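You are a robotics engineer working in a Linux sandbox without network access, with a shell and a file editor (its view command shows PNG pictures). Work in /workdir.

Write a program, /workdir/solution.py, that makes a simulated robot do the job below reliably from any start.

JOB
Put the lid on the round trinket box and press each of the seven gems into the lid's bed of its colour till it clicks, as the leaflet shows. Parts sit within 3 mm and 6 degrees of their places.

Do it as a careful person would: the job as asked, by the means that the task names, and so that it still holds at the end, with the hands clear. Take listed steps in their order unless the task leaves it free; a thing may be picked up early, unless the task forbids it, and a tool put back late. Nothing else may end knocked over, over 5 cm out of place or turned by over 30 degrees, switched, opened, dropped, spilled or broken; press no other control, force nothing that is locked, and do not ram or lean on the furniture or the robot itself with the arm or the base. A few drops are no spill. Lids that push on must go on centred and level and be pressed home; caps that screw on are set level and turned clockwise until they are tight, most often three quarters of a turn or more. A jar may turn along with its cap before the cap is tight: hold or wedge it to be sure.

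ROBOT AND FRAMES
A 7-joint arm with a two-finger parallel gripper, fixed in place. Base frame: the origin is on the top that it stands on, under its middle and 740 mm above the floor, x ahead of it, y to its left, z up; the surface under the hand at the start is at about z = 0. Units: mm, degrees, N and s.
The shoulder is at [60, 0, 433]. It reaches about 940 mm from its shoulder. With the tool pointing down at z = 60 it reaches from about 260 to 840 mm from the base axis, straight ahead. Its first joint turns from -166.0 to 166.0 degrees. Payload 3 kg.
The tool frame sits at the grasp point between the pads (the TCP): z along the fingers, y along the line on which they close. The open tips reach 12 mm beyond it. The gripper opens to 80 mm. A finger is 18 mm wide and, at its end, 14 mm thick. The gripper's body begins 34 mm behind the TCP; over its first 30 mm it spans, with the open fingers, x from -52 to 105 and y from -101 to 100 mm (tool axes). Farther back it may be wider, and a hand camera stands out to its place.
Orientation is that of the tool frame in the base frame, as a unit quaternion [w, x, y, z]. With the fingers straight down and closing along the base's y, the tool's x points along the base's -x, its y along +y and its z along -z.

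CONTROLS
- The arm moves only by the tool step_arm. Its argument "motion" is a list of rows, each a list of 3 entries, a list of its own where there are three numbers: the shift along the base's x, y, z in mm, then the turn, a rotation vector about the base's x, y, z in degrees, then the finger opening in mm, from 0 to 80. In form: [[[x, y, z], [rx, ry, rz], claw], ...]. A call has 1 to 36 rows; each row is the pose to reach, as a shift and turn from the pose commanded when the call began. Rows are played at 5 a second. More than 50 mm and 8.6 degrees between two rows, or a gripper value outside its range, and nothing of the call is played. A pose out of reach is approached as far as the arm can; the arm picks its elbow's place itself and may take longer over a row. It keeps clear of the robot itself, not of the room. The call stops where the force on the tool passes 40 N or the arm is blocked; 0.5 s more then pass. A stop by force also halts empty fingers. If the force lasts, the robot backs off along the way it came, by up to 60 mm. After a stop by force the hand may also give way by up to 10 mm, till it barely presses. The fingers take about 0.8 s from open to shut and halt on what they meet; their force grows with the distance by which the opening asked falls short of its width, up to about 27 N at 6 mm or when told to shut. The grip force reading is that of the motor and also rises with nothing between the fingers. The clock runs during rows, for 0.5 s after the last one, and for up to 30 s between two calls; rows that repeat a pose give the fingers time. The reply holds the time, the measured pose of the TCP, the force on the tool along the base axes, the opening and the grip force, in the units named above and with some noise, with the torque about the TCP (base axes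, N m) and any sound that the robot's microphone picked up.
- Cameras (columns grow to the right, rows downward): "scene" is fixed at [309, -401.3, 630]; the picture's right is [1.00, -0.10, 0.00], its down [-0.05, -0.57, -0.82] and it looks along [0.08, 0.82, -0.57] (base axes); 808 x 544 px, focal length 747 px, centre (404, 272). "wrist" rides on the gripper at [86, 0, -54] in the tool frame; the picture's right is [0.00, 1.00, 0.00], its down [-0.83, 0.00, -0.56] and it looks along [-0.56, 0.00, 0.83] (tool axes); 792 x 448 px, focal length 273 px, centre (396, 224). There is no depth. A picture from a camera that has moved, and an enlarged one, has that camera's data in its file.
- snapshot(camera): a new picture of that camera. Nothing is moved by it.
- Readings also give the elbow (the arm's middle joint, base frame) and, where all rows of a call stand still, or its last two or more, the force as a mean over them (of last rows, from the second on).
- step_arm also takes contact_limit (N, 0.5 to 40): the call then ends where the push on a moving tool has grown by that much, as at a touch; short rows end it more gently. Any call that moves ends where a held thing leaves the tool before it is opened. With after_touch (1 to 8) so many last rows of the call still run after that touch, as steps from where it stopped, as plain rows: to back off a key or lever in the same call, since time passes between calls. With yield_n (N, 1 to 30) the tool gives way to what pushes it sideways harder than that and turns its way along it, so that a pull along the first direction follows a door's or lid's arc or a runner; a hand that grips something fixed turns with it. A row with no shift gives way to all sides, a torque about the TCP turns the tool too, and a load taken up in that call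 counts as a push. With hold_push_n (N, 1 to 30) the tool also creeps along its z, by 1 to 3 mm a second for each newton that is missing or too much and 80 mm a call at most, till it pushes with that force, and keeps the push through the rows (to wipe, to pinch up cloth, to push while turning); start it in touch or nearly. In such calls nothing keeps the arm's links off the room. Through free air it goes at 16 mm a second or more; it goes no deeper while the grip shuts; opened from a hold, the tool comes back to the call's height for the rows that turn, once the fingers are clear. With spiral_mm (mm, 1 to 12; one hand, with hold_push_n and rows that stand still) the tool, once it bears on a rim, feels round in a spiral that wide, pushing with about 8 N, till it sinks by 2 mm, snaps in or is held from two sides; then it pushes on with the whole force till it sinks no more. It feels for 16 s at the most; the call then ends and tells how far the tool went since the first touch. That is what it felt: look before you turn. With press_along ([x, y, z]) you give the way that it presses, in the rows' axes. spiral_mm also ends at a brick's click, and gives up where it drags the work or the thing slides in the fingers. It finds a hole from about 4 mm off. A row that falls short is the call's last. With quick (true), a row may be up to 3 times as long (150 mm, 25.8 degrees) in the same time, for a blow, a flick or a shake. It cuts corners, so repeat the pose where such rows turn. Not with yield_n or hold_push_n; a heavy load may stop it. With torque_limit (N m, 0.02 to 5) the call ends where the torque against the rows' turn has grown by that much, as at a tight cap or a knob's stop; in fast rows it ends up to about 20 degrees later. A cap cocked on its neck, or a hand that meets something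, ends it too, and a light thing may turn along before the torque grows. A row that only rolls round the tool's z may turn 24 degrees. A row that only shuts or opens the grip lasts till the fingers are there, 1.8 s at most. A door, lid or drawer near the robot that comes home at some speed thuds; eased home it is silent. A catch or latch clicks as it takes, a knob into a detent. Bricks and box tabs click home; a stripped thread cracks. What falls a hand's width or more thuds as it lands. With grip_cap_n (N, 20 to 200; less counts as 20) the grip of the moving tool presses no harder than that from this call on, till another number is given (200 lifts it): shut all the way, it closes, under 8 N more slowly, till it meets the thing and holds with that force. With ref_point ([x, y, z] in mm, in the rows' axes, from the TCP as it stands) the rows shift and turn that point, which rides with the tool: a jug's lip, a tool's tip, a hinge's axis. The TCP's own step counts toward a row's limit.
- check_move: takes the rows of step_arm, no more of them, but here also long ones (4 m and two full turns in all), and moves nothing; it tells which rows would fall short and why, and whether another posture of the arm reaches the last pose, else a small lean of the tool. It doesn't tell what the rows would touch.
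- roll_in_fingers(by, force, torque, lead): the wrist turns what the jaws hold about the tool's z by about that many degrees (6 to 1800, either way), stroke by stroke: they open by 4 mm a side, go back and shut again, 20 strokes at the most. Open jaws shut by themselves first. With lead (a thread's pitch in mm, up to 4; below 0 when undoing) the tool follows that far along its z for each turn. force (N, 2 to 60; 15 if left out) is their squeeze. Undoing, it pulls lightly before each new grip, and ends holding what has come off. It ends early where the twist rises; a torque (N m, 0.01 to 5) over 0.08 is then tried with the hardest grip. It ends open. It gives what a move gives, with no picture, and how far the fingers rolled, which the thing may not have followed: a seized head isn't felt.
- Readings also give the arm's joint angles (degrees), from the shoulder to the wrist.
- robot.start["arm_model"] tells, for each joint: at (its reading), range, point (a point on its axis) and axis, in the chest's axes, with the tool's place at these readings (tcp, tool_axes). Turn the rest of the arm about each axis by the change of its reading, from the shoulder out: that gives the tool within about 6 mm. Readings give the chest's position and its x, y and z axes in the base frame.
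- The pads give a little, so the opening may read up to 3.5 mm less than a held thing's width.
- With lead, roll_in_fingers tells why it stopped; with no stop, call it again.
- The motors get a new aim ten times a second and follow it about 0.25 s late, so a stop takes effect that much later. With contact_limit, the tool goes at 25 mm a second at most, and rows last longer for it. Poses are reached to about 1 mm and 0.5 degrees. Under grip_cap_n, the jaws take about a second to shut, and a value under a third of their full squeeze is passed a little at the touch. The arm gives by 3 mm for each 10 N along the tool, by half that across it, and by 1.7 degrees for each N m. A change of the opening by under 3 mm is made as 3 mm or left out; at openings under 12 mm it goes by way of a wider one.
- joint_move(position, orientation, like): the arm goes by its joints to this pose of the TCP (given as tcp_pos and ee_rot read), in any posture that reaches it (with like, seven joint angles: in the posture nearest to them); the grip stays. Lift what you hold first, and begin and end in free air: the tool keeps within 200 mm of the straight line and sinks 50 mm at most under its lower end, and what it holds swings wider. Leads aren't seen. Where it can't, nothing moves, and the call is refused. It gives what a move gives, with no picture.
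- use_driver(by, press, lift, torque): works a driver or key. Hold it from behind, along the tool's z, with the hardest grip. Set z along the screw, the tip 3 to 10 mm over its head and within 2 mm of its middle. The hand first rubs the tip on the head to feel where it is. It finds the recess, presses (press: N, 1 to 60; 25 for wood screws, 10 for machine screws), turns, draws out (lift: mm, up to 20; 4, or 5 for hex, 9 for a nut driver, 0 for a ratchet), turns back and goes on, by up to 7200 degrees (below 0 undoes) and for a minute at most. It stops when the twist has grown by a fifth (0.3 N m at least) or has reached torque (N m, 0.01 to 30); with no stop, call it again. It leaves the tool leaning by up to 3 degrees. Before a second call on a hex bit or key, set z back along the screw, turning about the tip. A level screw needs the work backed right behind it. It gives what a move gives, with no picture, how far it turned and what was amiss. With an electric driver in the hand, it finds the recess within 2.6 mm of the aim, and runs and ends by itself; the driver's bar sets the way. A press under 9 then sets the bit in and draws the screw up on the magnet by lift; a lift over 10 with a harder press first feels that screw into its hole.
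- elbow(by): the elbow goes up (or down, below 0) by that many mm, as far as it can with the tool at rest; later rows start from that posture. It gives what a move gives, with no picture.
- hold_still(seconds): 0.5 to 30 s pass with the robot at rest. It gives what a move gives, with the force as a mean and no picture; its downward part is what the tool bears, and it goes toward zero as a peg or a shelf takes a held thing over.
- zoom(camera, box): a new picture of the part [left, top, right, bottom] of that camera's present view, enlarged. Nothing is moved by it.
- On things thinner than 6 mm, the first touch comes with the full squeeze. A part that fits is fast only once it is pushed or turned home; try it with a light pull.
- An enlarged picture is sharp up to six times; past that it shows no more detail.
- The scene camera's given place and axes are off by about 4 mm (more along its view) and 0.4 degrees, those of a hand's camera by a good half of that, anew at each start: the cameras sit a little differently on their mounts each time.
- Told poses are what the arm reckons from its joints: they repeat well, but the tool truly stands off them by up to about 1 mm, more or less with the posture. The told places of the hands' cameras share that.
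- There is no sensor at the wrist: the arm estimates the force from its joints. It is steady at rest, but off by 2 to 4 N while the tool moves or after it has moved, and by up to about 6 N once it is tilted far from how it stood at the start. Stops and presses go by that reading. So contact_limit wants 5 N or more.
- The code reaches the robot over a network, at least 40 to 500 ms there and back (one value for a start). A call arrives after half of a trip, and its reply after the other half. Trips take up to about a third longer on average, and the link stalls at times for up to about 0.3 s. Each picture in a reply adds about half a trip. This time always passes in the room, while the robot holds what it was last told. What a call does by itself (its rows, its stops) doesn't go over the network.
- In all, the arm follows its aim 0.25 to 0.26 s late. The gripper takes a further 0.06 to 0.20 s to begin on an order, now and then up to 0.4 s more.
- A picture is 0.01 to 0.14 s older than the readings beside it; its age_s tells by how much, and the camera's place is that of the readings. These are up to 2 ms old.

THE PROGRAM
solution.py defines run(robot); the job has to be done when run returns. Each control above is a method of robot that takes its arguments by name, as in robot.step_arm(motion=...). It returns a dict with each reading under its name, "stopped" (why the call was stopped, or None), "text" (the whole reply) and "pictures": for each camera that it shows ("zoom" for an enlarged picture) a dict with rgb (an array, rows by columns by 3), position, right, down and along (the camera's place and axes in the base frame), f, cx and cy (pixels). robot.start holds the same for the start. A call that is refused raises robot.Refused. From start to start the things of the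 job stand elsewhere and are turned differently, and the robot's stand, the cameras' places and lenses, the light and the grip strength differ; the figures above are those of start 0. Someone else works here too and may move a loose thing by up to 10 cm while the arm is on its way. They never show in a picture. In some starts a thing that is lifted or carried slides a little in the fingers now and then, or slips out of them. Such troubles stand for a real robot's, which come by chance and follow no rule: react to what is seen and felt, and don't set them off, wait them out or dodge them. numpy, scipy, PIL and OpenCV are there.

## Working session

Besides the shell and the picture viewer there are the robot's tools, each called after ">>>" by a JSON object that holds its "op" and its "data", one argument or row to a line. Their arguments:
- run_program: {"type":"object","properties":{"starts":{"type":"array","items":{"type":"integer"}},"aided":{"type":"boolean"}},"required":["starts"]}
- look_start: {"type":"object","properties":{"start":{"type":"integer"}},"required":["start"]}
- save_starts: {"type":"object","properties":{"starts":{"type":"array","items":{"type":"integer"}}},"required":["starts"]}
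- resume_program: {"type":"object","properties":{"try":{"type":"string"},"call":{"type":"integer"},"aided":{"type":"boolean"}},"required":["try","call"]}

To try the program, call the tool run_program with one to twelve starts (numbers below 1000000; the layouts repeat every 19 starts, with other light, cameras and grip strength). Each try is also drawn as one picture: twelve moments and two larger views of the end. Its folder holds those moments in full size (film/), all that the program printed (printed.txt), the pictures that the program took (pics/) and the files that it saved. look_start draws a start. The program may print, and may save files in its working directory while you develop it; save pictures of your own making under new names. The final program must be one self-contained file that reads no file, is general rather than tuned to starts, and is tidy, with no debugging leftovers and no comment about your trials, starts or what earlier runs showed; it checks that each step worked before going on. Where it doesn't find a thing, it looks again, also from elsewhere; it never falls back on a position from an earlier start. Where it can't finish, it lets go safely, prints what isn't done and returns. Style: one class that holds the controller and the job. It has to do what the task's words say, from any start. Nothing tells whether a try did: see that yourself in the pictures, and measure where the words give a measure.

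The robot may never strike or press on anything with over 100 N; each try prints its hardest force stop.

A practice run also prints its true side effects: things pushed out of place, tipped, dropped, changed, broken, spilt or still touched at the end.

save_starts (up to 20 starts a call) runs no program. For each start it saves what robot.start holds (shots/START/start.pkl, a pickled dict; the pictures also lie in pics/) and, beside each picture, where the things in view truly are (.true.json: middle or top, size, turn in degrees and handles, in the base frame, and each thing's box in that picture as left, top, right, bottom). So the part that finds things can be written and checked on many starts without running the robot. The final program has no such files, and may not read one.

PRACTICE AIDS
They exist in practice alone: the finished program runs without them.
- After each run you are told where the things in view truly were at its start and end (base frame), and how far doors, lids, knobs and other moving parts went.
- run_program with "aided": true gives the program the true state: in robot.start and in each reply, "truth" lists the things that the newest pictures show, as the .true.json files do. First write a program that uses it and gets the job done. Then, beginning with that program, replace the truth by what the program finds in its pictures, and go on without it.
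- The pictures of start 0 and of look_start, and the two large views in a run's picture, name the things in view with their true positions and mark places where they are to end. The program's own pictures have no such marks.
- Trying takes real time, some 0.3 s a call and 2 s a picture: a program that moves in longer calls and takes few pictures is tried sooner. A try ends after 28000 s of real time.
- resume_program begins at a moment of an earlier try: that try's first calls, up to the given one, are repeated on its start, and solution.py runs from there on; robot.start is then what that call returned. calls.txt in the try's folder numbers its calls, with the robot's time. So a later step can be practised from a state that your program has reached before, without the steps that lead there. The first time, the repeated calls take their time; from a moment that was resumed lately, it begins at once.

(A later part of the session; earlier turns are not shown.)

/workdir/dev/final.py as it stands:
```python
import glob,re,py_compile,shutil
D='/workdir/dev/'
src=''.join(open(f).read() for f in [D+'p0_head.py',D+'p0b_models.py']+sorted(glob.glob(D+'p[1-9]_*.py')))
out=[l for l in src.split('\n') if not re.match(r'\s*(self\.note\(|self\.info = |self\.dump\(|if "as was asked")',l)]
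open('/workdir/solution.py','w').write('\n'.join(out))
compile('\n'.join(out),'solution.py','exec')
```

>>> {"op": "run_program", "data": {
  "starts": [126,127,128,129,130,131,132,134,137,141]
}}

```text
start 126: the program ran to its end; ended at 887 s after 429 calls; force stops 1, the hardest at 40 N; side effects: none; picture: runs/037_start126/film.png
truly, at the start (base frame, mm): round trinket box middle [448.0, 182.0, 25.0], turned 3.0 degrees; trinket box lid middle [223.0, 141.0, 26.0], turned 18.0 degrees; red teardrop gem middle [691.0, 61.0, 14.0], turned -20.0 degrees; orange teardrop gem middle [603.0, 104.0, 14.0], turned -177.0 degrees; yellow teardrop gem middle [632.0, 237.0, 14.0], turned -14.0 degrees; green teardrop gem middle [644.0, 189.0, 14.0], turned -12.0 degrees; blue teardrop gem middle [622.0, 52.0, 8.0], turned 114.0 degrees; purple teardrop gem middle [585.0, 167.0, 14.0], turned -158.0 degrees; round pink gem middle [732.0, 111.0, 11.0], turned 85.0 degrees; jewelled box leaflet middle [450.0, 407.0, 133.0], turned -3.0 degrees; lid board middle [223.0, 141.0, 3.0], turned 18.0 degrees; gem board middle [645.0, 150.0, 3.0], turned 0.0 degrees
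truly, at the end (base frame, mm): round trinket box middle [448.0, 182.0, 25.0], turned 3.0 degrees; trinket box lid middle [449.0, 182.0, 63.0], turned 2.0 degrees; red teardrop gem middle [448.0, 224.0, 64.0], turned 1.0 degrees; orange teardrop gem middle [486.0, 206.0, 64.0], turned 2.0 degrees; yellow teardrop gem middle [487.0, 160.0, 64.0], turned 2.0 degrees; green teardrop gem middle [450.0, 140.0, 64.0], turned 1.0 degrees; blue teardrop gem middle [413.0, 158.0, 64.0], turned 3.0 degrees; purple teardrop gem middle [411.0, 204.0, 64.0], turned 1.0 degrees; round pink gem middle [449.0, 182.0, 86.0], turned 82.0 degrees; gem board middle [644.0, 150.0, 3.0], turned 0.0 degrees; jewelled box leaflet middle [450.0, 407.0, 133.0], turned -3.0 degrees; lid board middle [223.0, 141.0, 3.0], turned 18.0 degrees
The lid is on and all seven gems are in their beds.

start 127: the program ran to its end; ended at 1062 s after 532 calls; force stops 0; side effects: none; picture: runs/037_start127/film.png
truly, at the start (base frame, mm): round trinket box middle [190.0, -355.0, 25.0], turned -90.0 degrees; trinket box lid middle [205.0, -156.0, 26.0], turned -96.0 degrees; red teardrop gem middle [141.0, -585.0, 14.0], turned 58.0 degrees; orange teardrop gem middle [96.0, -506.0, 8.0], turned -118.0 degrees; yellow teardrop gem middle [262.0, -585.0, 14.0], turned 24.0 degrees; green teardrop gem middle [143.0, -635.0, 11.0], turned 162.0 degrees; blue teardrop gem middle [169.0, -512.0, 14.0], turned 126.0 degrees; purple teardrop gem middle [284.0, -481.0, 14.0], turned -147.0 degrees; round pink gem middle [237.0, -502.0, 14.0], turned -84.0 degrees; jewelled box leaflet middle [466.0, -384.0, 133.0], turned -97.0 degrees; gem board middle [200.0, -545.0, 3.0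], turned -90.0 degrees; lid board middle [205.0, -156.0, 3.0], turned -96.0 degrees
truly, at the end (base frame, mm): round trinket box middle [190.0, -355.0, 25.0], turned -90.0 degrees; trinket box lid middle [190.0, -356.0, 63.0], turned -90.0 degrees; red teardrop gem middle [232.0, -355.0, 64.0], turned -88.0 degrees; orange teardrop gem middle [213.0, -393.0, 64.0], turned -90.0 degrees; yellow teardrop gem middle [167.0, -393.0, 64.0], turned -90.0 degrees; green teardrop gem middle [148.0, -356.0, 64.0], turned -91.0 degrees; blue teardrop gem middle [167.0, -318.0, 64.0], turned -91.0 degrees; purple teardrop gem middle [212.0, -318.0, 64.0], turned -91.0 degrees; round pink gem middle [190.0, -356.0, 86.0], turned -83.0 degrees; gem board middle [200.0, -547.0, 3.0], turned -89.0 degrees; lid board middle [205.0, -156.0, 3.0], turned -96.0 degrees; jewelled box leaflet middle [466.0, -384.0, 133.0], turned -97.0 degrees
The lid is on and all seven gems are in their beds.

start 128: the program ran to its end; ended at 916 s after 457 calls; force stops 0; side effects: none; picture: runs/037_start128/film.png
truly, at the start (base frame, mm): round trinket box middle [130.0, -442.0, 25.0], turned -79.0 degrees; trinket box lid middle [102.0, -235.0, 26.0], turned -103.0 degrees; red teardrop gem middle [29.0, -698.0, 14.0], turned -44.0 degrees; orange teardrop gem middle [111.0, -718.0, 14.0], turned -173.0 degrees; yellow teardrop gem middle [48.0, -599.0, 14.0], turned 165.0 degrees; green teardrop gem middle [24.0, -640.0, 14.0], turned 47.0 degrees; blue teardrop gem middle [168.0, -556.0, 11.0], turned -168.0 degrees; purple teardrop gem middle [190.0, -723.0, 14.0], turned -94.0 degrees; round pink gem middle [68.0, -716.0, 14.0], turned 179.0 degrees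; lid board middle [102.0, -235.0, 3.0], turned -103.0 degrees; jewelled box leaflet middle [355.0, -406.0, 133.0], turned -95.0 degrees; gem board middle [100.0, -645.0, 3.0], turned -90.0 degrees
truly, at the end (base frame, mm): round trinket box middle [130.0, -442.0, 25.0], turned -79.0 degrees; trinket box lid middle [129.0, -442.0, 63.0], turned -90.0 degrees; red teardrop gem middle [171.0, -442.0, 64.0], turned -90.0 degrees; orange teardrop gem middle [152.0, -479.0, 64.0], turned -90.0 degrees; yellow teardrop gem middle [106.0, -479.0, 64.0], turned -91.0 degrees; green teardrop gem middle [87.0, -442.0, 64.0], turned -90.0 degrees; blue teardrop gem middle [106.0, -405.0, 64.0], turned -90.0 degrees; purple teardrop gem middle [152.0, -405.0, 64.0], turned -89.0 degrees; round pink gem middle [129.0, -442.0, 86.0], turned 177.0 degrees; gem board middle [100.0, -645.0, 3.0], turned -90.0 degrees; jewelled box leaflet middle [355.0, -406.0, 133.0], turned -95.0 degrees; lid board middle [102.0, -235.0, 3.0], turned -103.0 degrees
The lid is on and all seven gems are in their beds.

start 129: the program ran to its end; ended at 644 s after 362 calls; force stops 0; side effects: none; picture: runs/037_start129/film.png
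truly, at the start (base frame, mm): round trinket box middle [90.0, -505.0, 25.0], turned -90.0 degrees; trinket box lid middle [103.0, -285.0, 26.0], turned -109.0 degrees; red teardrop gem middle [41.0, -665.0, 14.0], turned -32.0 degrees; orange teardrop gem middle [57.0, -743.0, 14.0], turned 106.0 degrees; yellow teardrop gem middle [105.0, -713.0, 14.0], turned -102.0 degrees; green teardrop gem middle [197.0, -673.0, 12.0], turned -92.0 degrees; blue teardrop gem middle [187.0, -781.0, 11.0], turned 18.0 degrees; purple teardrop gem middle [186.0, -730.0, 14.0], turned 55.0 degrees; round pink gem middle [86.0, -670.0, 14.0], turned 5.0 degrees
truly, at the end (base frame, mm): round trinket box middle [90.0, -506.0, 25.0], turned -90.0 degrees; trinket box lid middle [89.0, -506.0, 63.0], turned -90.0 degrees; red teardrop gem middle [132.0, -506.0, 64.0], turned -90.0 degrees; orange teardrop gem middle [112.0, -543.0, 64.0], turned -90.0 degrees; yellow teardrop gem middle [66.0, -543.0, 64.0], turned -90.0 degrees; green teardrop gem middle [47.0, -506.0, 64.0], turned -90.0 degrees; blue teardrop gem middle [67.0, -469.0, 64.0], turned -90.0 degrees; purple teardrop gem middle [112.0, -469.0, 64.0], turned -91.0 degrees; round pink gem middle [89.0, -506.0, 86.0], turned 5.0 degrees; jewelled box leaflet middle [340.0, -523.0, 133.0], turned -87.0 degrees; gem board middle [100.0, -695.0, 3.0], turned -90.0 degrees; lid board middle [103.0, -285.0, 3.0], turned -109.0 degrees
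The lid is on and all seven gems are in their beds.

start 130: the program ran to its end; ended at 1255 s after 609 calls; force stops 0; side effects: none; picture: runs/037_start130/film.png
truly, at the start (base frame, mm): round trinket box middle [190.0, -405.0, 25.0], turned -90.0 degrees; trinket box lid middle [200.0, -174.0, 26.0], turned -101.0 degrees; red teardrop gem middle [63.0, -686.0, 8.0], turned 143.0 degrees; orange teardrop gem middle [226.0, -595.0, 14.0], turned 156.0 degrees; yellow teardrop gem middle [169.0, -605.0, 14.0], turned -7.0 degrees; green teardrop gem middle [296.0, -542.0, 12.0], turned 53.0 degrees; blue teardrop gem middle [147.0, -641.0, 14.0], turned 92.0 degrees; purple teardrop gem middle [252.0, -674.0, 14.0], turned -58.0 degrees; round pink gem middle [299.0, -610.0, 10.0], turned -17.0 degrees; jewelled box leaflet middle [467.0, -441.0, 133.0], turned -90.0 degrees; gem board middle [200.0, -595.0, 3.0], turned -90.0 degrees; lid board middle [200.0, -174.0, 3.0], turned -101.0 degrees
truly, at the end (base frame, mm): round trinket box middle [190.0, -406.0, 25.0], turned -90.0 degrees; trinket box lid middle [190.0, -406.0, 63.0], turned -90.0 degrees; red teardrop gem middle [232.0, -406.0, 64.0], turned -89.0 degrees; orange teardrop gem middle [213.0, -443.0, 64.0], turned -89.0 degrees; yellow teardrop gem middle [167.0, -444.0, 64.0], turned -91.0 degrees; green teardrop gem middle [148.0, -407.0, 64.0], turned -91.0 degrees; blue teardrop gem middle [167.0, -369.0, 64.0], turned -90.0 degrees; purple teardrop gem middle [213.0, -369.0, 64.0], turned -90.0 degrees; round pink gem middle [190.0, -406.0, 86.0], turned -56.0 degrees; gem board middle [202.0, -596.0, 3.0], turned -90.0 degrees; jewelled box leaflet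 middle [467.0, -441.0, 133.0], turned -90.0 degrees; lid board middle [200.0, -174.0, 3.0], turned -101.0 degrees
The lid is on and all seven gems are in their beds.

start 131: the program ran to its end; ended at 673 s after 367 calls; force stops 0; side effects: none; picture: runs/037_start131/film.png
truly, at the start (base frame, mm): round trinket box middle [126.0, -437.0, 25.0], turned -80.0 degrees; trinket box lid middle [106.0, -226.0, 26.0], turned -80.0 degrees; red teardrop gem middle [3.0, -623.0, 8.0], turned 164.0 degrees; orange teardrop gem middle [205.0, -575.0, 8.0], turned 109.0 degrees; yellow teardrop gem middle [49.0, -601.0, 14.0], turned 27.0 degrees; green teardrop gem middle [169.0, -645.0, 14.0], turned -60.0 degrees; blue teardrop gem middle [144.0, -718.0, 14.0], turned 162.0 degrees; purple teardrop gem middle [59.0, -694.0, 14.0], turned 152.0 degrees; round pink gem middle [104.0, -649.0, 14.0], turned 167.0 degrees; jewelled box leaflet middle [347.0, -442.0, 133.0], turned -93.0 degrees; lid board middle [106.0, -226.0, 3.0], turned -80.0 degrees
truly, at the end (base frame, mm): round trinket box middle [126.0, -438.0, 25.0], turned -80.0 degrees; trinket box lid middle [126.0, -439.0, 63.0], turned -89.0 degrees; red teardrop gem middle [168.0, -438.0, 64.0], turned -89.0 degrees; orange teardrop gem middle [149.0, -476.0, 64.0], turned -91.0 degrees; yellow teardrop gem middle [103.0, -476.0, 64.0], turned -91.0 degrees; green teardrop gem middle [84.0, -439.0, 64.0], turned -89.0 degrees; blue teardrop gem middle [103.0, -402.0, 64.0], turned -87.0 degrees; purple teardrop gem middle [148.0, -401.0, 64.0], turned -90.0 degrees; round pink gem middle [126.0, -439.0, 86.0], turned 155.0 degrees; jewelled box leaflet middle [347.0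, -442.0, 133.0], turned -93.0 degrees; gem board middle [100.0, -645.0, 3.0], turned -90.0 degrees; lid board middle [106.0, -226.0, 3.0], turned -80.0 degrees
The lid is on and all seven gems are in their beds.

start 132: the program ran to its end; ended at 1207 s after 612 calls; force stops 1, the hardest at 40 N; side effects: none; picture: runs/037_start132/film.png
truly, at the start (base frame, mm): round trinket box middle [223.0, 491.0, 25.0], turned 45.0 degrees; trinket box lid middle [46.0, 336.0, 26.0], turned 47.0 degrees; red teardrop gem middle [234.0, 611.0, 7.0], turned -18.0 degrees; orange teardrop gem middle [332.0, 582.0, 14.0], turned 128.0 degrees; yellow teardrop gem middle [419.0, 660.0, 14.0], turned -148.0 degrees; green teardrop gem middle [422.0, 600.0, 14.0], turned -142.0 degrees; blue teardrop gem middle [291.0, 612.0, 14.0], turned 179.0 degrees; purple teardrop gem middle [277.0, 716.0, 8.0], turned -150.0 degrees; round pink gem middle [383.0, 679.0, 14.0], turned 131.0 degrees; lid board middle [46.0, 336.0, 3.0], turned 47.0 degrees; jewelled box leaflet middle [61.0, 714.0, 133.0], turned 38.0 degrees
truly, at the end (base frame, mm): round trinket box middle [224.0, 489.0, 25.0], turned 46.0 degrees; trinket box lid middle [224.0, 490.0, 63.0], turned 45.0 degrees; red teardrop gem middle [194.0, 520.0, 64.0], turned 44.0 degrees; orange teardrop gem middle [234.0, 533.0, 64.0], turned 46.0 degrees; yellow teardrop gem middle [266.0, 500.0, 64.0], turned 46.0 degrees; green teardrop gem middle [254.0, 460.0, 64.0], turned 46.0 degrees; blue teardrop gem middle [214.0, 448.0, 64.0], turned 45.0 degrees; purple teardrop gem middle [181.0, 480.0, 64.0], turned 48.0 degrees; round pink gem middle [224.0, 490.0, 86.0], turned 132.0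 degrees; gem board middle [350.0, 633.0, 3.0], turned 45.0 degrees; jewelled box leaflet middle [61.0, 714.0, 133.0], turned 38.0 degrees; lid board middle [46.0, 336.0, 3.0], turned 47.0 degrees
The lid is on and all seven gems are in their beds.

start 134: the program ran to its end; ended at 855 s after 469 calls; force stops 0; side effects: none; picture: runs/037_start134/film.png
truly, at the start (base frame, mm): round trinket box middle [190.0, -455.0, 25.0], turned -90.0 degrees; trinket box lid middle [208.0, -245.0, 26.0], turned -72.0 degrees; red teardrop gem middle [136.0, -716.0, 14.0], turned -109.0 degrees; orange teardrop gem middle [201.0, -594.0, 14.0], turned -30.0 degrees; yellow teardrop gem middle [239.0, -687.0, 14.0], turned 158.0 degrees; green teardrop gem middle [200.0, -642.0, 14.0], turned -42.0 degrees; blue teardrop gem middle [310.0, -589.0, 8.0], turned -50.0 degrees; purple teardrop gem middle [136.0, -605.0, 14.0], turned 10.0 degrees; round pink gem middle [255.0, -741.0, 9.0], turned 170.0 degrees; jewelled box leaflet middle [436.0, -442.0, 133.0], turned -91.0 degrees; lid board middle [208.0, -245.0, 3.0], turned -72.0 degrees; gem board middle [200.0, -645.0, 3.0], turned -90.0 degrees
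truly, at the end (base frame, mm): round trinket box middle [190.0, -456.0, 25.0], turned -90.0 degrees; trinket box lid middle [190.0, -455.0, 63.0], turned -89.0 degrees; red teardrop gem middle [232.0, -454.0, 64.0], turned -89.0 degrees; orange teardrop gem middle [213.0, -492.0, 64.0], turned -90.0 degrees; yellow teardrop gem middle [168.0, -492.0, 64.0], turned -89.0 degrees; green teardrop gem middle [148.0, -455.0, 64.0], turned -90.0 degrees; blue teardrop gem middle [167.0, -418.0, 64.0], turned -89.0 degrees; purple teardrop gem middle [213.0, -417.0, 64.0], turned -90.0 degrees; round pink gem middle [190.0, -455.0, 86.0], turned -26.0 degrees; jewelled box leaflet middle [436.0, -442.0, 133.0], turned -91.0 degrees; gem board middle [200.0, -645.0, 3.0], turned -90.0 degrees; lid board middle [208.0, -245.0, 3.0], turned -72.0 degrees
The lid is on and all seven gems are in their beds.

start 137: the program ran to its end; ended at 769 s after 426 calls; force stops 0; side effects: none; picture: runs/037_start137/film.png
truly, at the start (base frame, mm): round trinket box middle [178.0, -487.0, 25.0], turned -96.0 degrees; trinket box lid middle [144.0, -290.0, 26.0], turned -77.0 degrees; red teardrop gem middle [248.0, -632.0, 8.0], turned -157.0 degrees; orange teardrop gem middle [99.0, -782.0, 11.0], turned -111.0 degrees; yellow teardrop gem middle [105.0, -719.0, 14.0], turned 88.0 degrees; green teardrop gem middle [206.0, -645.0, 14.0], turned 90.0 degrees; blue teardrop gem middle [165.0, -760.0, 14.0], turned -116.0 degrees; purple teardrop gem middle [148.0, -601.0, 8.0], turned -155.0 degrees; round pink gem middle [94.0, -649.0, 14.0], turned 110.0 degrees; lid board middle [144.0, -290.0, 3.0], turned -77.0 degrees; jewelled box leaflet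 middle [432.0, -524.0, 133.0], turned -79.0 degrees
truly, at the end (base frame, mm): round trinket box middle [178.0, -487.0, 25.0], turned -96.0 degrees; trinket box lid middle [178.0, -487.0, 63.0], turned -91.0 degrees; red teardrop gem middle [220.0, -487.0, 64.0], turned -91.0 degrees; orange teardrop gem middle [201.0, -524.0, 64.0], turned -89.0 degrees; yellow teardrop gem middle [155.0, -524.0, 64.0], turned -92.0 degrees; green teardrop gem middle [136.0, -486.0, 64.0], turned -91.0 degrees; blue teardrop gem middle [156.0, -449.0, 64.0], turned -91.0 degrees; purple teardrop gem middle [201.0, -450.0, 64.0], turned -91.0 degrees; round pink gem middle [178.0, -487.0, 86.0], turned 109.0 degrees; jewelled box leaflet middle [432.0, -524.0, 133.0], turned -79.0 degrees; gem board middle [150.0, -695.0, 3.0], turned -90.0 degrees; lid board middle [144.0, -290.0, 3.0], turned -77.0 degrees
The lid is on and all seven gems are in their beds.

start 141: the program ran to its end; ended at 763 s after 411 calls; force stops 0; side effects: none; picture: runs/037_start141/film.png
truly, at the start (base frame, mm): round trinket box middle [360.0, -263.0, 25.0], turned -43.0 degrees; trinket box lid middle [202.0, -133.0, 26.0], turned -49.0 degrees; red teardrop gem middle [544.0, -376.0, 14.0], turned 0.0 degrees; orange teardrop gem middle [463.0, -413.0, 14.0], turned -37.0 degrees; yellow teardrop gem middle [485.0, -507.0, 14.0], turned 49.0 degrees; green teardrop gem middle [607.0, -396.0, 11.0], turned -24.0 degrees; blue teardrop gem middle [500.0, -403.0, 14.0], turned -45.0 degrees; purple teardrop gem middle [538.0, -438.0, 14.0], turned 165.0 degrees; round pink gem middle [426.0, -445.0, 14.0], turned -115.0 degrees; jewelled box leaflet middle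 [572.0, -133.0, 133.0], turned -52.0 degrees
truly, at the end (base frame, mm): round trinket box middle [360.0, -264.0, 25.0], turned -43.0 degrees; trinket box lid middle [360.0, -264.0, 63.0], turned -45.0 degrees; red teardrop gem middle [391.0, -234.0, 64.0], turned -45.0 degrees; orange teardrop gem middle [403.0, -274.0, 64.0], turned -46.0 degrees; yellow teardrop gem middle [370.0, -306.0, 64.0], turned -46.0 degrees; green teardrop gem middle [330.0, -293.0, 64.0], turned -47.0 degrees; blue teardrop gem middle [318.0, -253.0, 64.0], turned -45.0 degrees; purple teardrop gem middle [351.0, -221.0, 64.0], turned -45.0 degrees; round pink gem middle [360.0, -264.0, 86.0], turned -112.0 degrees; jewelled box leaflet middle [572.0, -133.0, 133.0], turned -52.0 degrees; gem board middle [491.0, -421.0, 3.0], turned -45.0 degrees; lid board middle [202.0, -133.0, 3.0], turned -49.0 degrees
The lid is on and all seven gems are in their beds.
```

```bash
cd /workdir && grep -E "DROPPED|make_room|drawn|stroke [0-9]|missed|STOP" runs/037_start*/notes.txt | cut -c1-220 | head -80
```

```text
runs/037_start126/notes.txt:[215 #102] #### DROPPED gem [489. 158. 107.] d 47 | F [-1, 0, 0] w 23.5  
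runs/037_start126/notes.txt:[217 #102] STOP [489. 158. 123.] [] | F [-1, 0, 0] w 0.0 the held thing left the tool 
runs/037_start126/notes.txt:[281 #133] #### DROPPED gem [529. 176. 106.] d 82 | F [0, 0, -1] w 23.2  
runs/037_start126/notes.txt:[282 #133] STOP [529. 175. 122.] [] | F [0, 0, -1] w 0.0 the held thing left the tool 
runs/037_start126/notes.txt:[347 #165] STOP [503.  68.  12.] ['stopped in row 9: the force on the tool passed its limit at 40 N (the readings are from after the stop); the commanded pose is now the measured one'] | F [0,
runs/037_start126/notes.txt:[427 #204] #### DROPPED gem [496. 187. 107.] d 49 | F [1, 0, 0] w 23.5  
runs/037_start126/notes.txt:[429 #204] STOP [496. 187. 123.] [] | F [0, 0, 0] w 0.0 the held thing left the tool 
runs/037_start126/notes.txt:[469 #226] #### DROPPED gem [496. 187. 104.] d 48 | F [-1, 0, 0] w 23.5  
runs/037_start126/notes.txt:[471 #226] STOP [496. 187. 120.] [] | F [-1, 0, 0] w 0.0 the held thing left the tool 
runs/037_start126/notes.txt:[514 #250] #### DROPPED gem [496. 188. 104.] d 49 | F [-1, 0, 1] w 23.5  
runs/037_start126/notes.txt:[516 #250] STOP [496. 188. 119.] [] | F [-1, 0, 1] w 0.0 the held thing left the tool 
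runs/037_start126/notes.txt:[650 #317] STOP [530. 114. 119.] ['stopped in row 12: the held thing left the tool; the commanded pose is now the measured one'] | F [0, 0, 1] w 0.0 stopped in row 12: the held thing left the 
runs/037_start126/notes.txt:[860 #414] STOP [449. 182.  98.] ['stopped in row 8: it sank and bears again, or is held from two sides; the commanded pose is now the measured one'] | F [-1, 0, 10] w 15.4 stopped in row 8: i
runs/037_start127/notes.txt:[204 #102] #### DROPPED gem [ 182. -430.  107.] d 75 | F [-1, 2, -2] w 23.1  
runs/037_start127/notes.txt:[206 #102] STOP [ 182. -430.  124.] [] | F [-1, 1, -2] w 0.0 the held thing left the tool 
runs/037_start127/notes.txt:[286 #142] missed [ 2.3 -0.8  4.4] | F [0, 2, -1] w 34.1 stopped in row 8: the force on the tool changed by 
runs/037_start127/notes.txt:[386 #194] #### DROPPED gem [ 165. -397.   84.] d 48 | F [-1, 0, -3] w 23.1  
runs/037_start127/notes.txt:[388 #194] STOP [ 165. -397.   99.] [] | F [-1, 0, -3] w 0.0 the held thing left the tool 
runs/037_start127/notes.txt:[522 #262] #### DROPPED gem [ 178. -430.  107.] d 75 | F [-1, 0, -1] w 23.1  
runs/037_start127/notes.txt:[523 #262] STOP [ 178. -429.  123.] [] | F [-1, 0, -1] w 0.0 the held thing left the tool 
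runs/037_start127/notes.txt:[718 #358] #### DROPPED gem [ 238. -355.  107.] d 48 | F [0, 1, -2] w 23.1  
runs/037_start127/notes.txt:[720 #358] STOP [ 238. -355.  123.] [] | F [0, 0, -3] w 0.0 the held thing left the tool 
runs/037_start127/notes.txt:[780 #391] #### DROPPED gem [ 247. -388.  118.] d 65 | F [0, -1, -2] w 23.1  
runs/037_start127/notes.txt:[782 #391] STOP [ 246. -388.  135.] [] | F [0, -1, -2] w 0.0 the held thing left the tool 
runs/037_start128/notes.txt:[205 #104] #### DROPPED gem [ 107. -483.   84.] d 47 | F [1, 3, 1] w 23.3  
runs/037_start128/notes.txt:[206 #104] STOP [ 108. -482.  100.] [] | F [0, 3, 1] w 0.0 the held thing left the tool 
runs/037_start128/notes.txt:[271 #139] #### DROPPED gem [ 153. -483.   81.] d 47 | F [-1, 2, 1] w 23.3  
runs/037_start128/notes.txt:[273 #139] STOP [ 153. -483.   96.] [] | F [-1, 2, 1] w 0.0 the held thing left the tool 
runs/037_start128/notes.txt:[339 #174] #### DROPPED gem [ 177. -443.   81.] d 48 | F [-1, 2, 0] w 23.3  
runs/037_start128/notes.txt:[341 #174] STOP [ 177. -443.   97.] [] | F [-1, 2, 0] w 0.0 the held thing left the tool 
runs/037_start128/notes.txt:[407 #206] #### DROPPED gem [ 157. -422.  118.] d 34 | F [-1, 1, 2] w 23.3  
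runs/037_start128/notes.txt:[409 #206] STOP [ 157. -423.  134.] [] | F [-1, 1, 2] w 0.0 the held thing left the tool 
runs/037_start128/notes.txt:[447 #226] missed [ 2.6 -1.8  7.8] | F [0, 3, 11] w 0.0  
runs/037_start128/notes.txt:[483 #245] missed [ 0.2  0.3 16.6] | F [-3, 2, 3] w 35.4 stopped in row 3: the force on the tool changed by 
runs/037_start128/notes.txt:[543 #272] stroke 0 [ 153. -429.   88.] [ 0. 28.  0.] [48.  0.  0.] | F [-1, 2, -1] w 0.0  
runs/037_start128/notes.txt:[711 #352] #### DROPPED gem [ 157. -419.  100.] d 36 | F [0, 2, 1] w 22.8  
runs/037_start128/notes.txt:[712 #352] STOP [ 158. -420.  115.] [] | F [0, 2, 1] w 0.0 the held thing left the tool 
runs/037_start129/notes.txt:[192 #109] #### DROPPED gem [  69. -567.  107.] d 66 | F [-1, 1, -1] w 23.2  
runs/037_start129/notes.txt:[194 #109] STOP [  69. -567.  123.] [] | F [-1, 0, -1] w 0.0 the held thing left the tool 
runs/037_start129/notes.txt:[234 #133] #### DROPPED gem [  67. -566.  103.] d 65 | F [-1, -1, -2] w 23.2  
runs/037_start129/notes.txt:[236 #133] STOP [  67. -566.  119.] [] | F [-1, -1, -2] w 0.0 the held thing left the tool 
runs/037_start129/notes.txt:[270 #156] #### DROPPED gem [  67. -567.  107.] d 66 | F [-1, -1, -2] w 23.2  
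runs/037_start129/notes.txt:[271 #156] STOP [  68. -566.  123.] [] | F [-1, -1, -2] w 0.0 the held thing left the tool 
runs/037_start129/notes.txt:[307 #180] #### DROPPED gem [  65. -545.  107.] d 47 | F [-2, 0, -1] w 23.2  
runs/037_start129/notes.txt:[308 #180] STOP [  65. -545.  122.] [] | F [-2, 0, -1] w 0.0 the held thing left the tool 
runs/037_start129/notes.txt:[370 #215] #### DROPPED gem [ 112. -545.   82.] d 47 | F [-2, 1, -2] w 23.2  
runs/037_start129/notes.txt:[372 #215] STOP [ 112. -545.   98.] [] | F [-2, 1, -2] w 0.0 the held thing left the tool 
runs/037_start130/notes.txt:[53 #25] STOP [ 198. -220.   87.] ['stopped in row 6: the held thing left the tool; the commanded pose is now the measured one'] | F [0, 1, 0] w 0.0 stopped in row 6: the held thing left the t
runs/037_start130/notes.txt:[239 #117] #### DROPPED gem [ 166. -446.  107.] d 47 | F [0, 0, 0] w 23.1  
runs/037_start130/notes.txt:[241 #117] STOP [ 166. -446.  123.] [] | F [0, 0, 0] w 0.0 the held thing left the tool 
runs/037_start130/notes.txt:[334 #163] #### DROPPED gem [ 228. -437.  106.] d 50 | F [-1, -1, 0] w 23.1  
runs/037_start130/notes.txt:[335 #163] STOP [ 228. -437.  123.] [] | F [0, -1, 0] w 0.0 the held thing left the tool 
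runs/037_start130/notes.txt:[476 #236] #### DROPPED gem [ 226. -404.   93.] d 37 | F [2, 0, 1] w 23.7  
runs/037_start130/notes.txt:[478 #236] STOP [ 226. -405.  109.] [] | F [1, 0, 1] w 0.0 the held thing left the tool 
runs/037_start130/notes.txt:[697 #338] #### DROPPED gem [ 170. -459.  119.] d 57 | F [0, 1, 0] w 23.1  
runs/037_start130/notes.txt:[699 #338] STOP [ 170. -458.  134.] [] | F [0, 1, 0] w 0.0 the held thing left the tool 
runs/037_start130/notes.txt:[772 #374] #### DROPPED gem [ 238. -442.  107.] d 61 | F [0, 0, 0] w 23.1  
runs/037_start130/notes.txt:[773 #374] STOP [ 237. -443.  122.] [] | F [0, 0, 0] w 0.0 the held thing left the tool 
runs/037_start130/notes.txt:[856 #415] STOP [ 214. -364.   78.] ['stopped in row 8: it sank and bears again, or is held from two sides; the commanded pose is now the measured one'] | F [-1, 2, 10] w 15.1 stopped in row 8
runs/037_start130/notes.txt:[874 #425] STOP [ 161. -567.  118.] ['stopped in row 12: the held thing left the tool; the commanded pose is now the measured one'] | F [0, 0, -1] w 0.0 stopped in row 12: the held thing left 
runs/037_start130/notes.txt:[937 #453] STOP [  39. -551.   45.] ['stopped in row 14: the held thing left the tool; the commanded pose is now the measured one'] | F [1, 0, 1] w 0.0 stopped in row 14: the held thing left t
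runs/037_start130/notes.txt:[997 #482] STOP [  -9. -529.   40.] ['stopped in row 11: the held thing left the tool; the commanded pose is now the measured one'] | F [0, 0, 2] w 0.0 stopped in row 11: the held thing left t
runs/037_start130/notes.txt:[1189 #574] STOP [ -10. -524.   44.] ['stopped in row 5: the held thing left the tool; the commanded pose is now the measured one'] | F [0, 0, -1] w 0.0 stopped in row 5: the held thing left t
runs/037_start131/notes.txt:[191 #103] #### DROPPED gem [ 103. -479.  107.] d 47 | F [0, 2, 0] w 23.2  
runs/037_start131/notes.txt:[192 #103] STOP [ 103. -479.  122.] [] | F [0, 1, 1] w 0.0 the held thing left the tool 
runs/037_start131/notes.txt:[310 #166] #### DROPPED gem [ 150. -479.  107.] d 47 | F [1, 0, 1] w 23.2  
runs/037_start131/notes.txt:[312 #166] STOP [ 151. -479.  123.] [] | F [0, 0, 1] w 0.0 the held thing left the tool 
runs/037_start131/notes.txt:[425 #231] #### DROPPED gem [ 104. -399.   82.] d 46 | F [1, 0, 1] w 23.2  
runs/037_start131/notes.txt:[426 #231] STOP [ 105. -398.   98.] [] | F [1, 0, 1] w 0.0 the held thing left the tool 
runs/037_start131/notes.txt:[506 #275] #### DROPPED gem [  80. -439.  107.] d 47 | F [-1, 1, 0] w 23.2  
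runs/037_start131/notes.txt:[508 #275] STOP [  80. -439.  122.] [] | F [-1, 1, 0] w 0.0 the held thing left the tool 
runs/037_start131/notes.txt:[567 #310] #### DROPPED gem [ 126. -439.  121.] d 1 | F [1, 1, 0] w 23.2  
runs/037_start131/notes.txt:[568 #310] STOP [ 126. -438.  136.] [] | F [1, 1, 0] w 0.0 the held thing left the tool 
runs/037_start132/notes.txt:[230 #122] #### DROPPED gem [266. 555. 107.] d 76 | F [0, 0, 0] w 23.2  
runs/037_start132/notes.txt:[232 #122] STOP [266. 554. 122.] [] | F [0, 0, 0] w 0.0 the held thing left the tool 
runs/037_start132/notes.txt:[279 #146] make_room [ 11. -33.   0.] cost 271 room 1.7 width 24.8 sink 1.4 slant 15 roll 0 seats False | F [0, 0, 0] w 79.9  
runs/037_start132/notes.txt:[298 #154] drawn [ 10.7 -31.6   3.2] | F [-1, 4, -3] w 27.8  
runs/037_start132/notes.txt:[414 #212] #### DROPPED gem [247. 506. 107.] d 48 | F [1, 1, 0] w 23.2  
runs/037_start132/notes.txt:[416 #212] STOP [247. 506. 123.] [] | F [1, 1, 0] w 0.0 the held thing left the tool 
runs/037_start132/notes.txt:[468 #239] STOP [413. 413.  64.] ['stopped in row 16: the held thing left the tool; the commanded pose is now the measured one'] | F [0, -1, -2] w 0.0 stopped in row 16: the held thing left th
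```

```bash
cd /workdir && python dev/final.py; wc solution.py; awk 'length>120' solution.py; grep -n "note\|info\|dump\|desc" solution.py; python -m pyflakes solution.py 2>&1 | head
```

```text
 1623 10474 88241 solution.py
python3.13: No module named pyflakes
```

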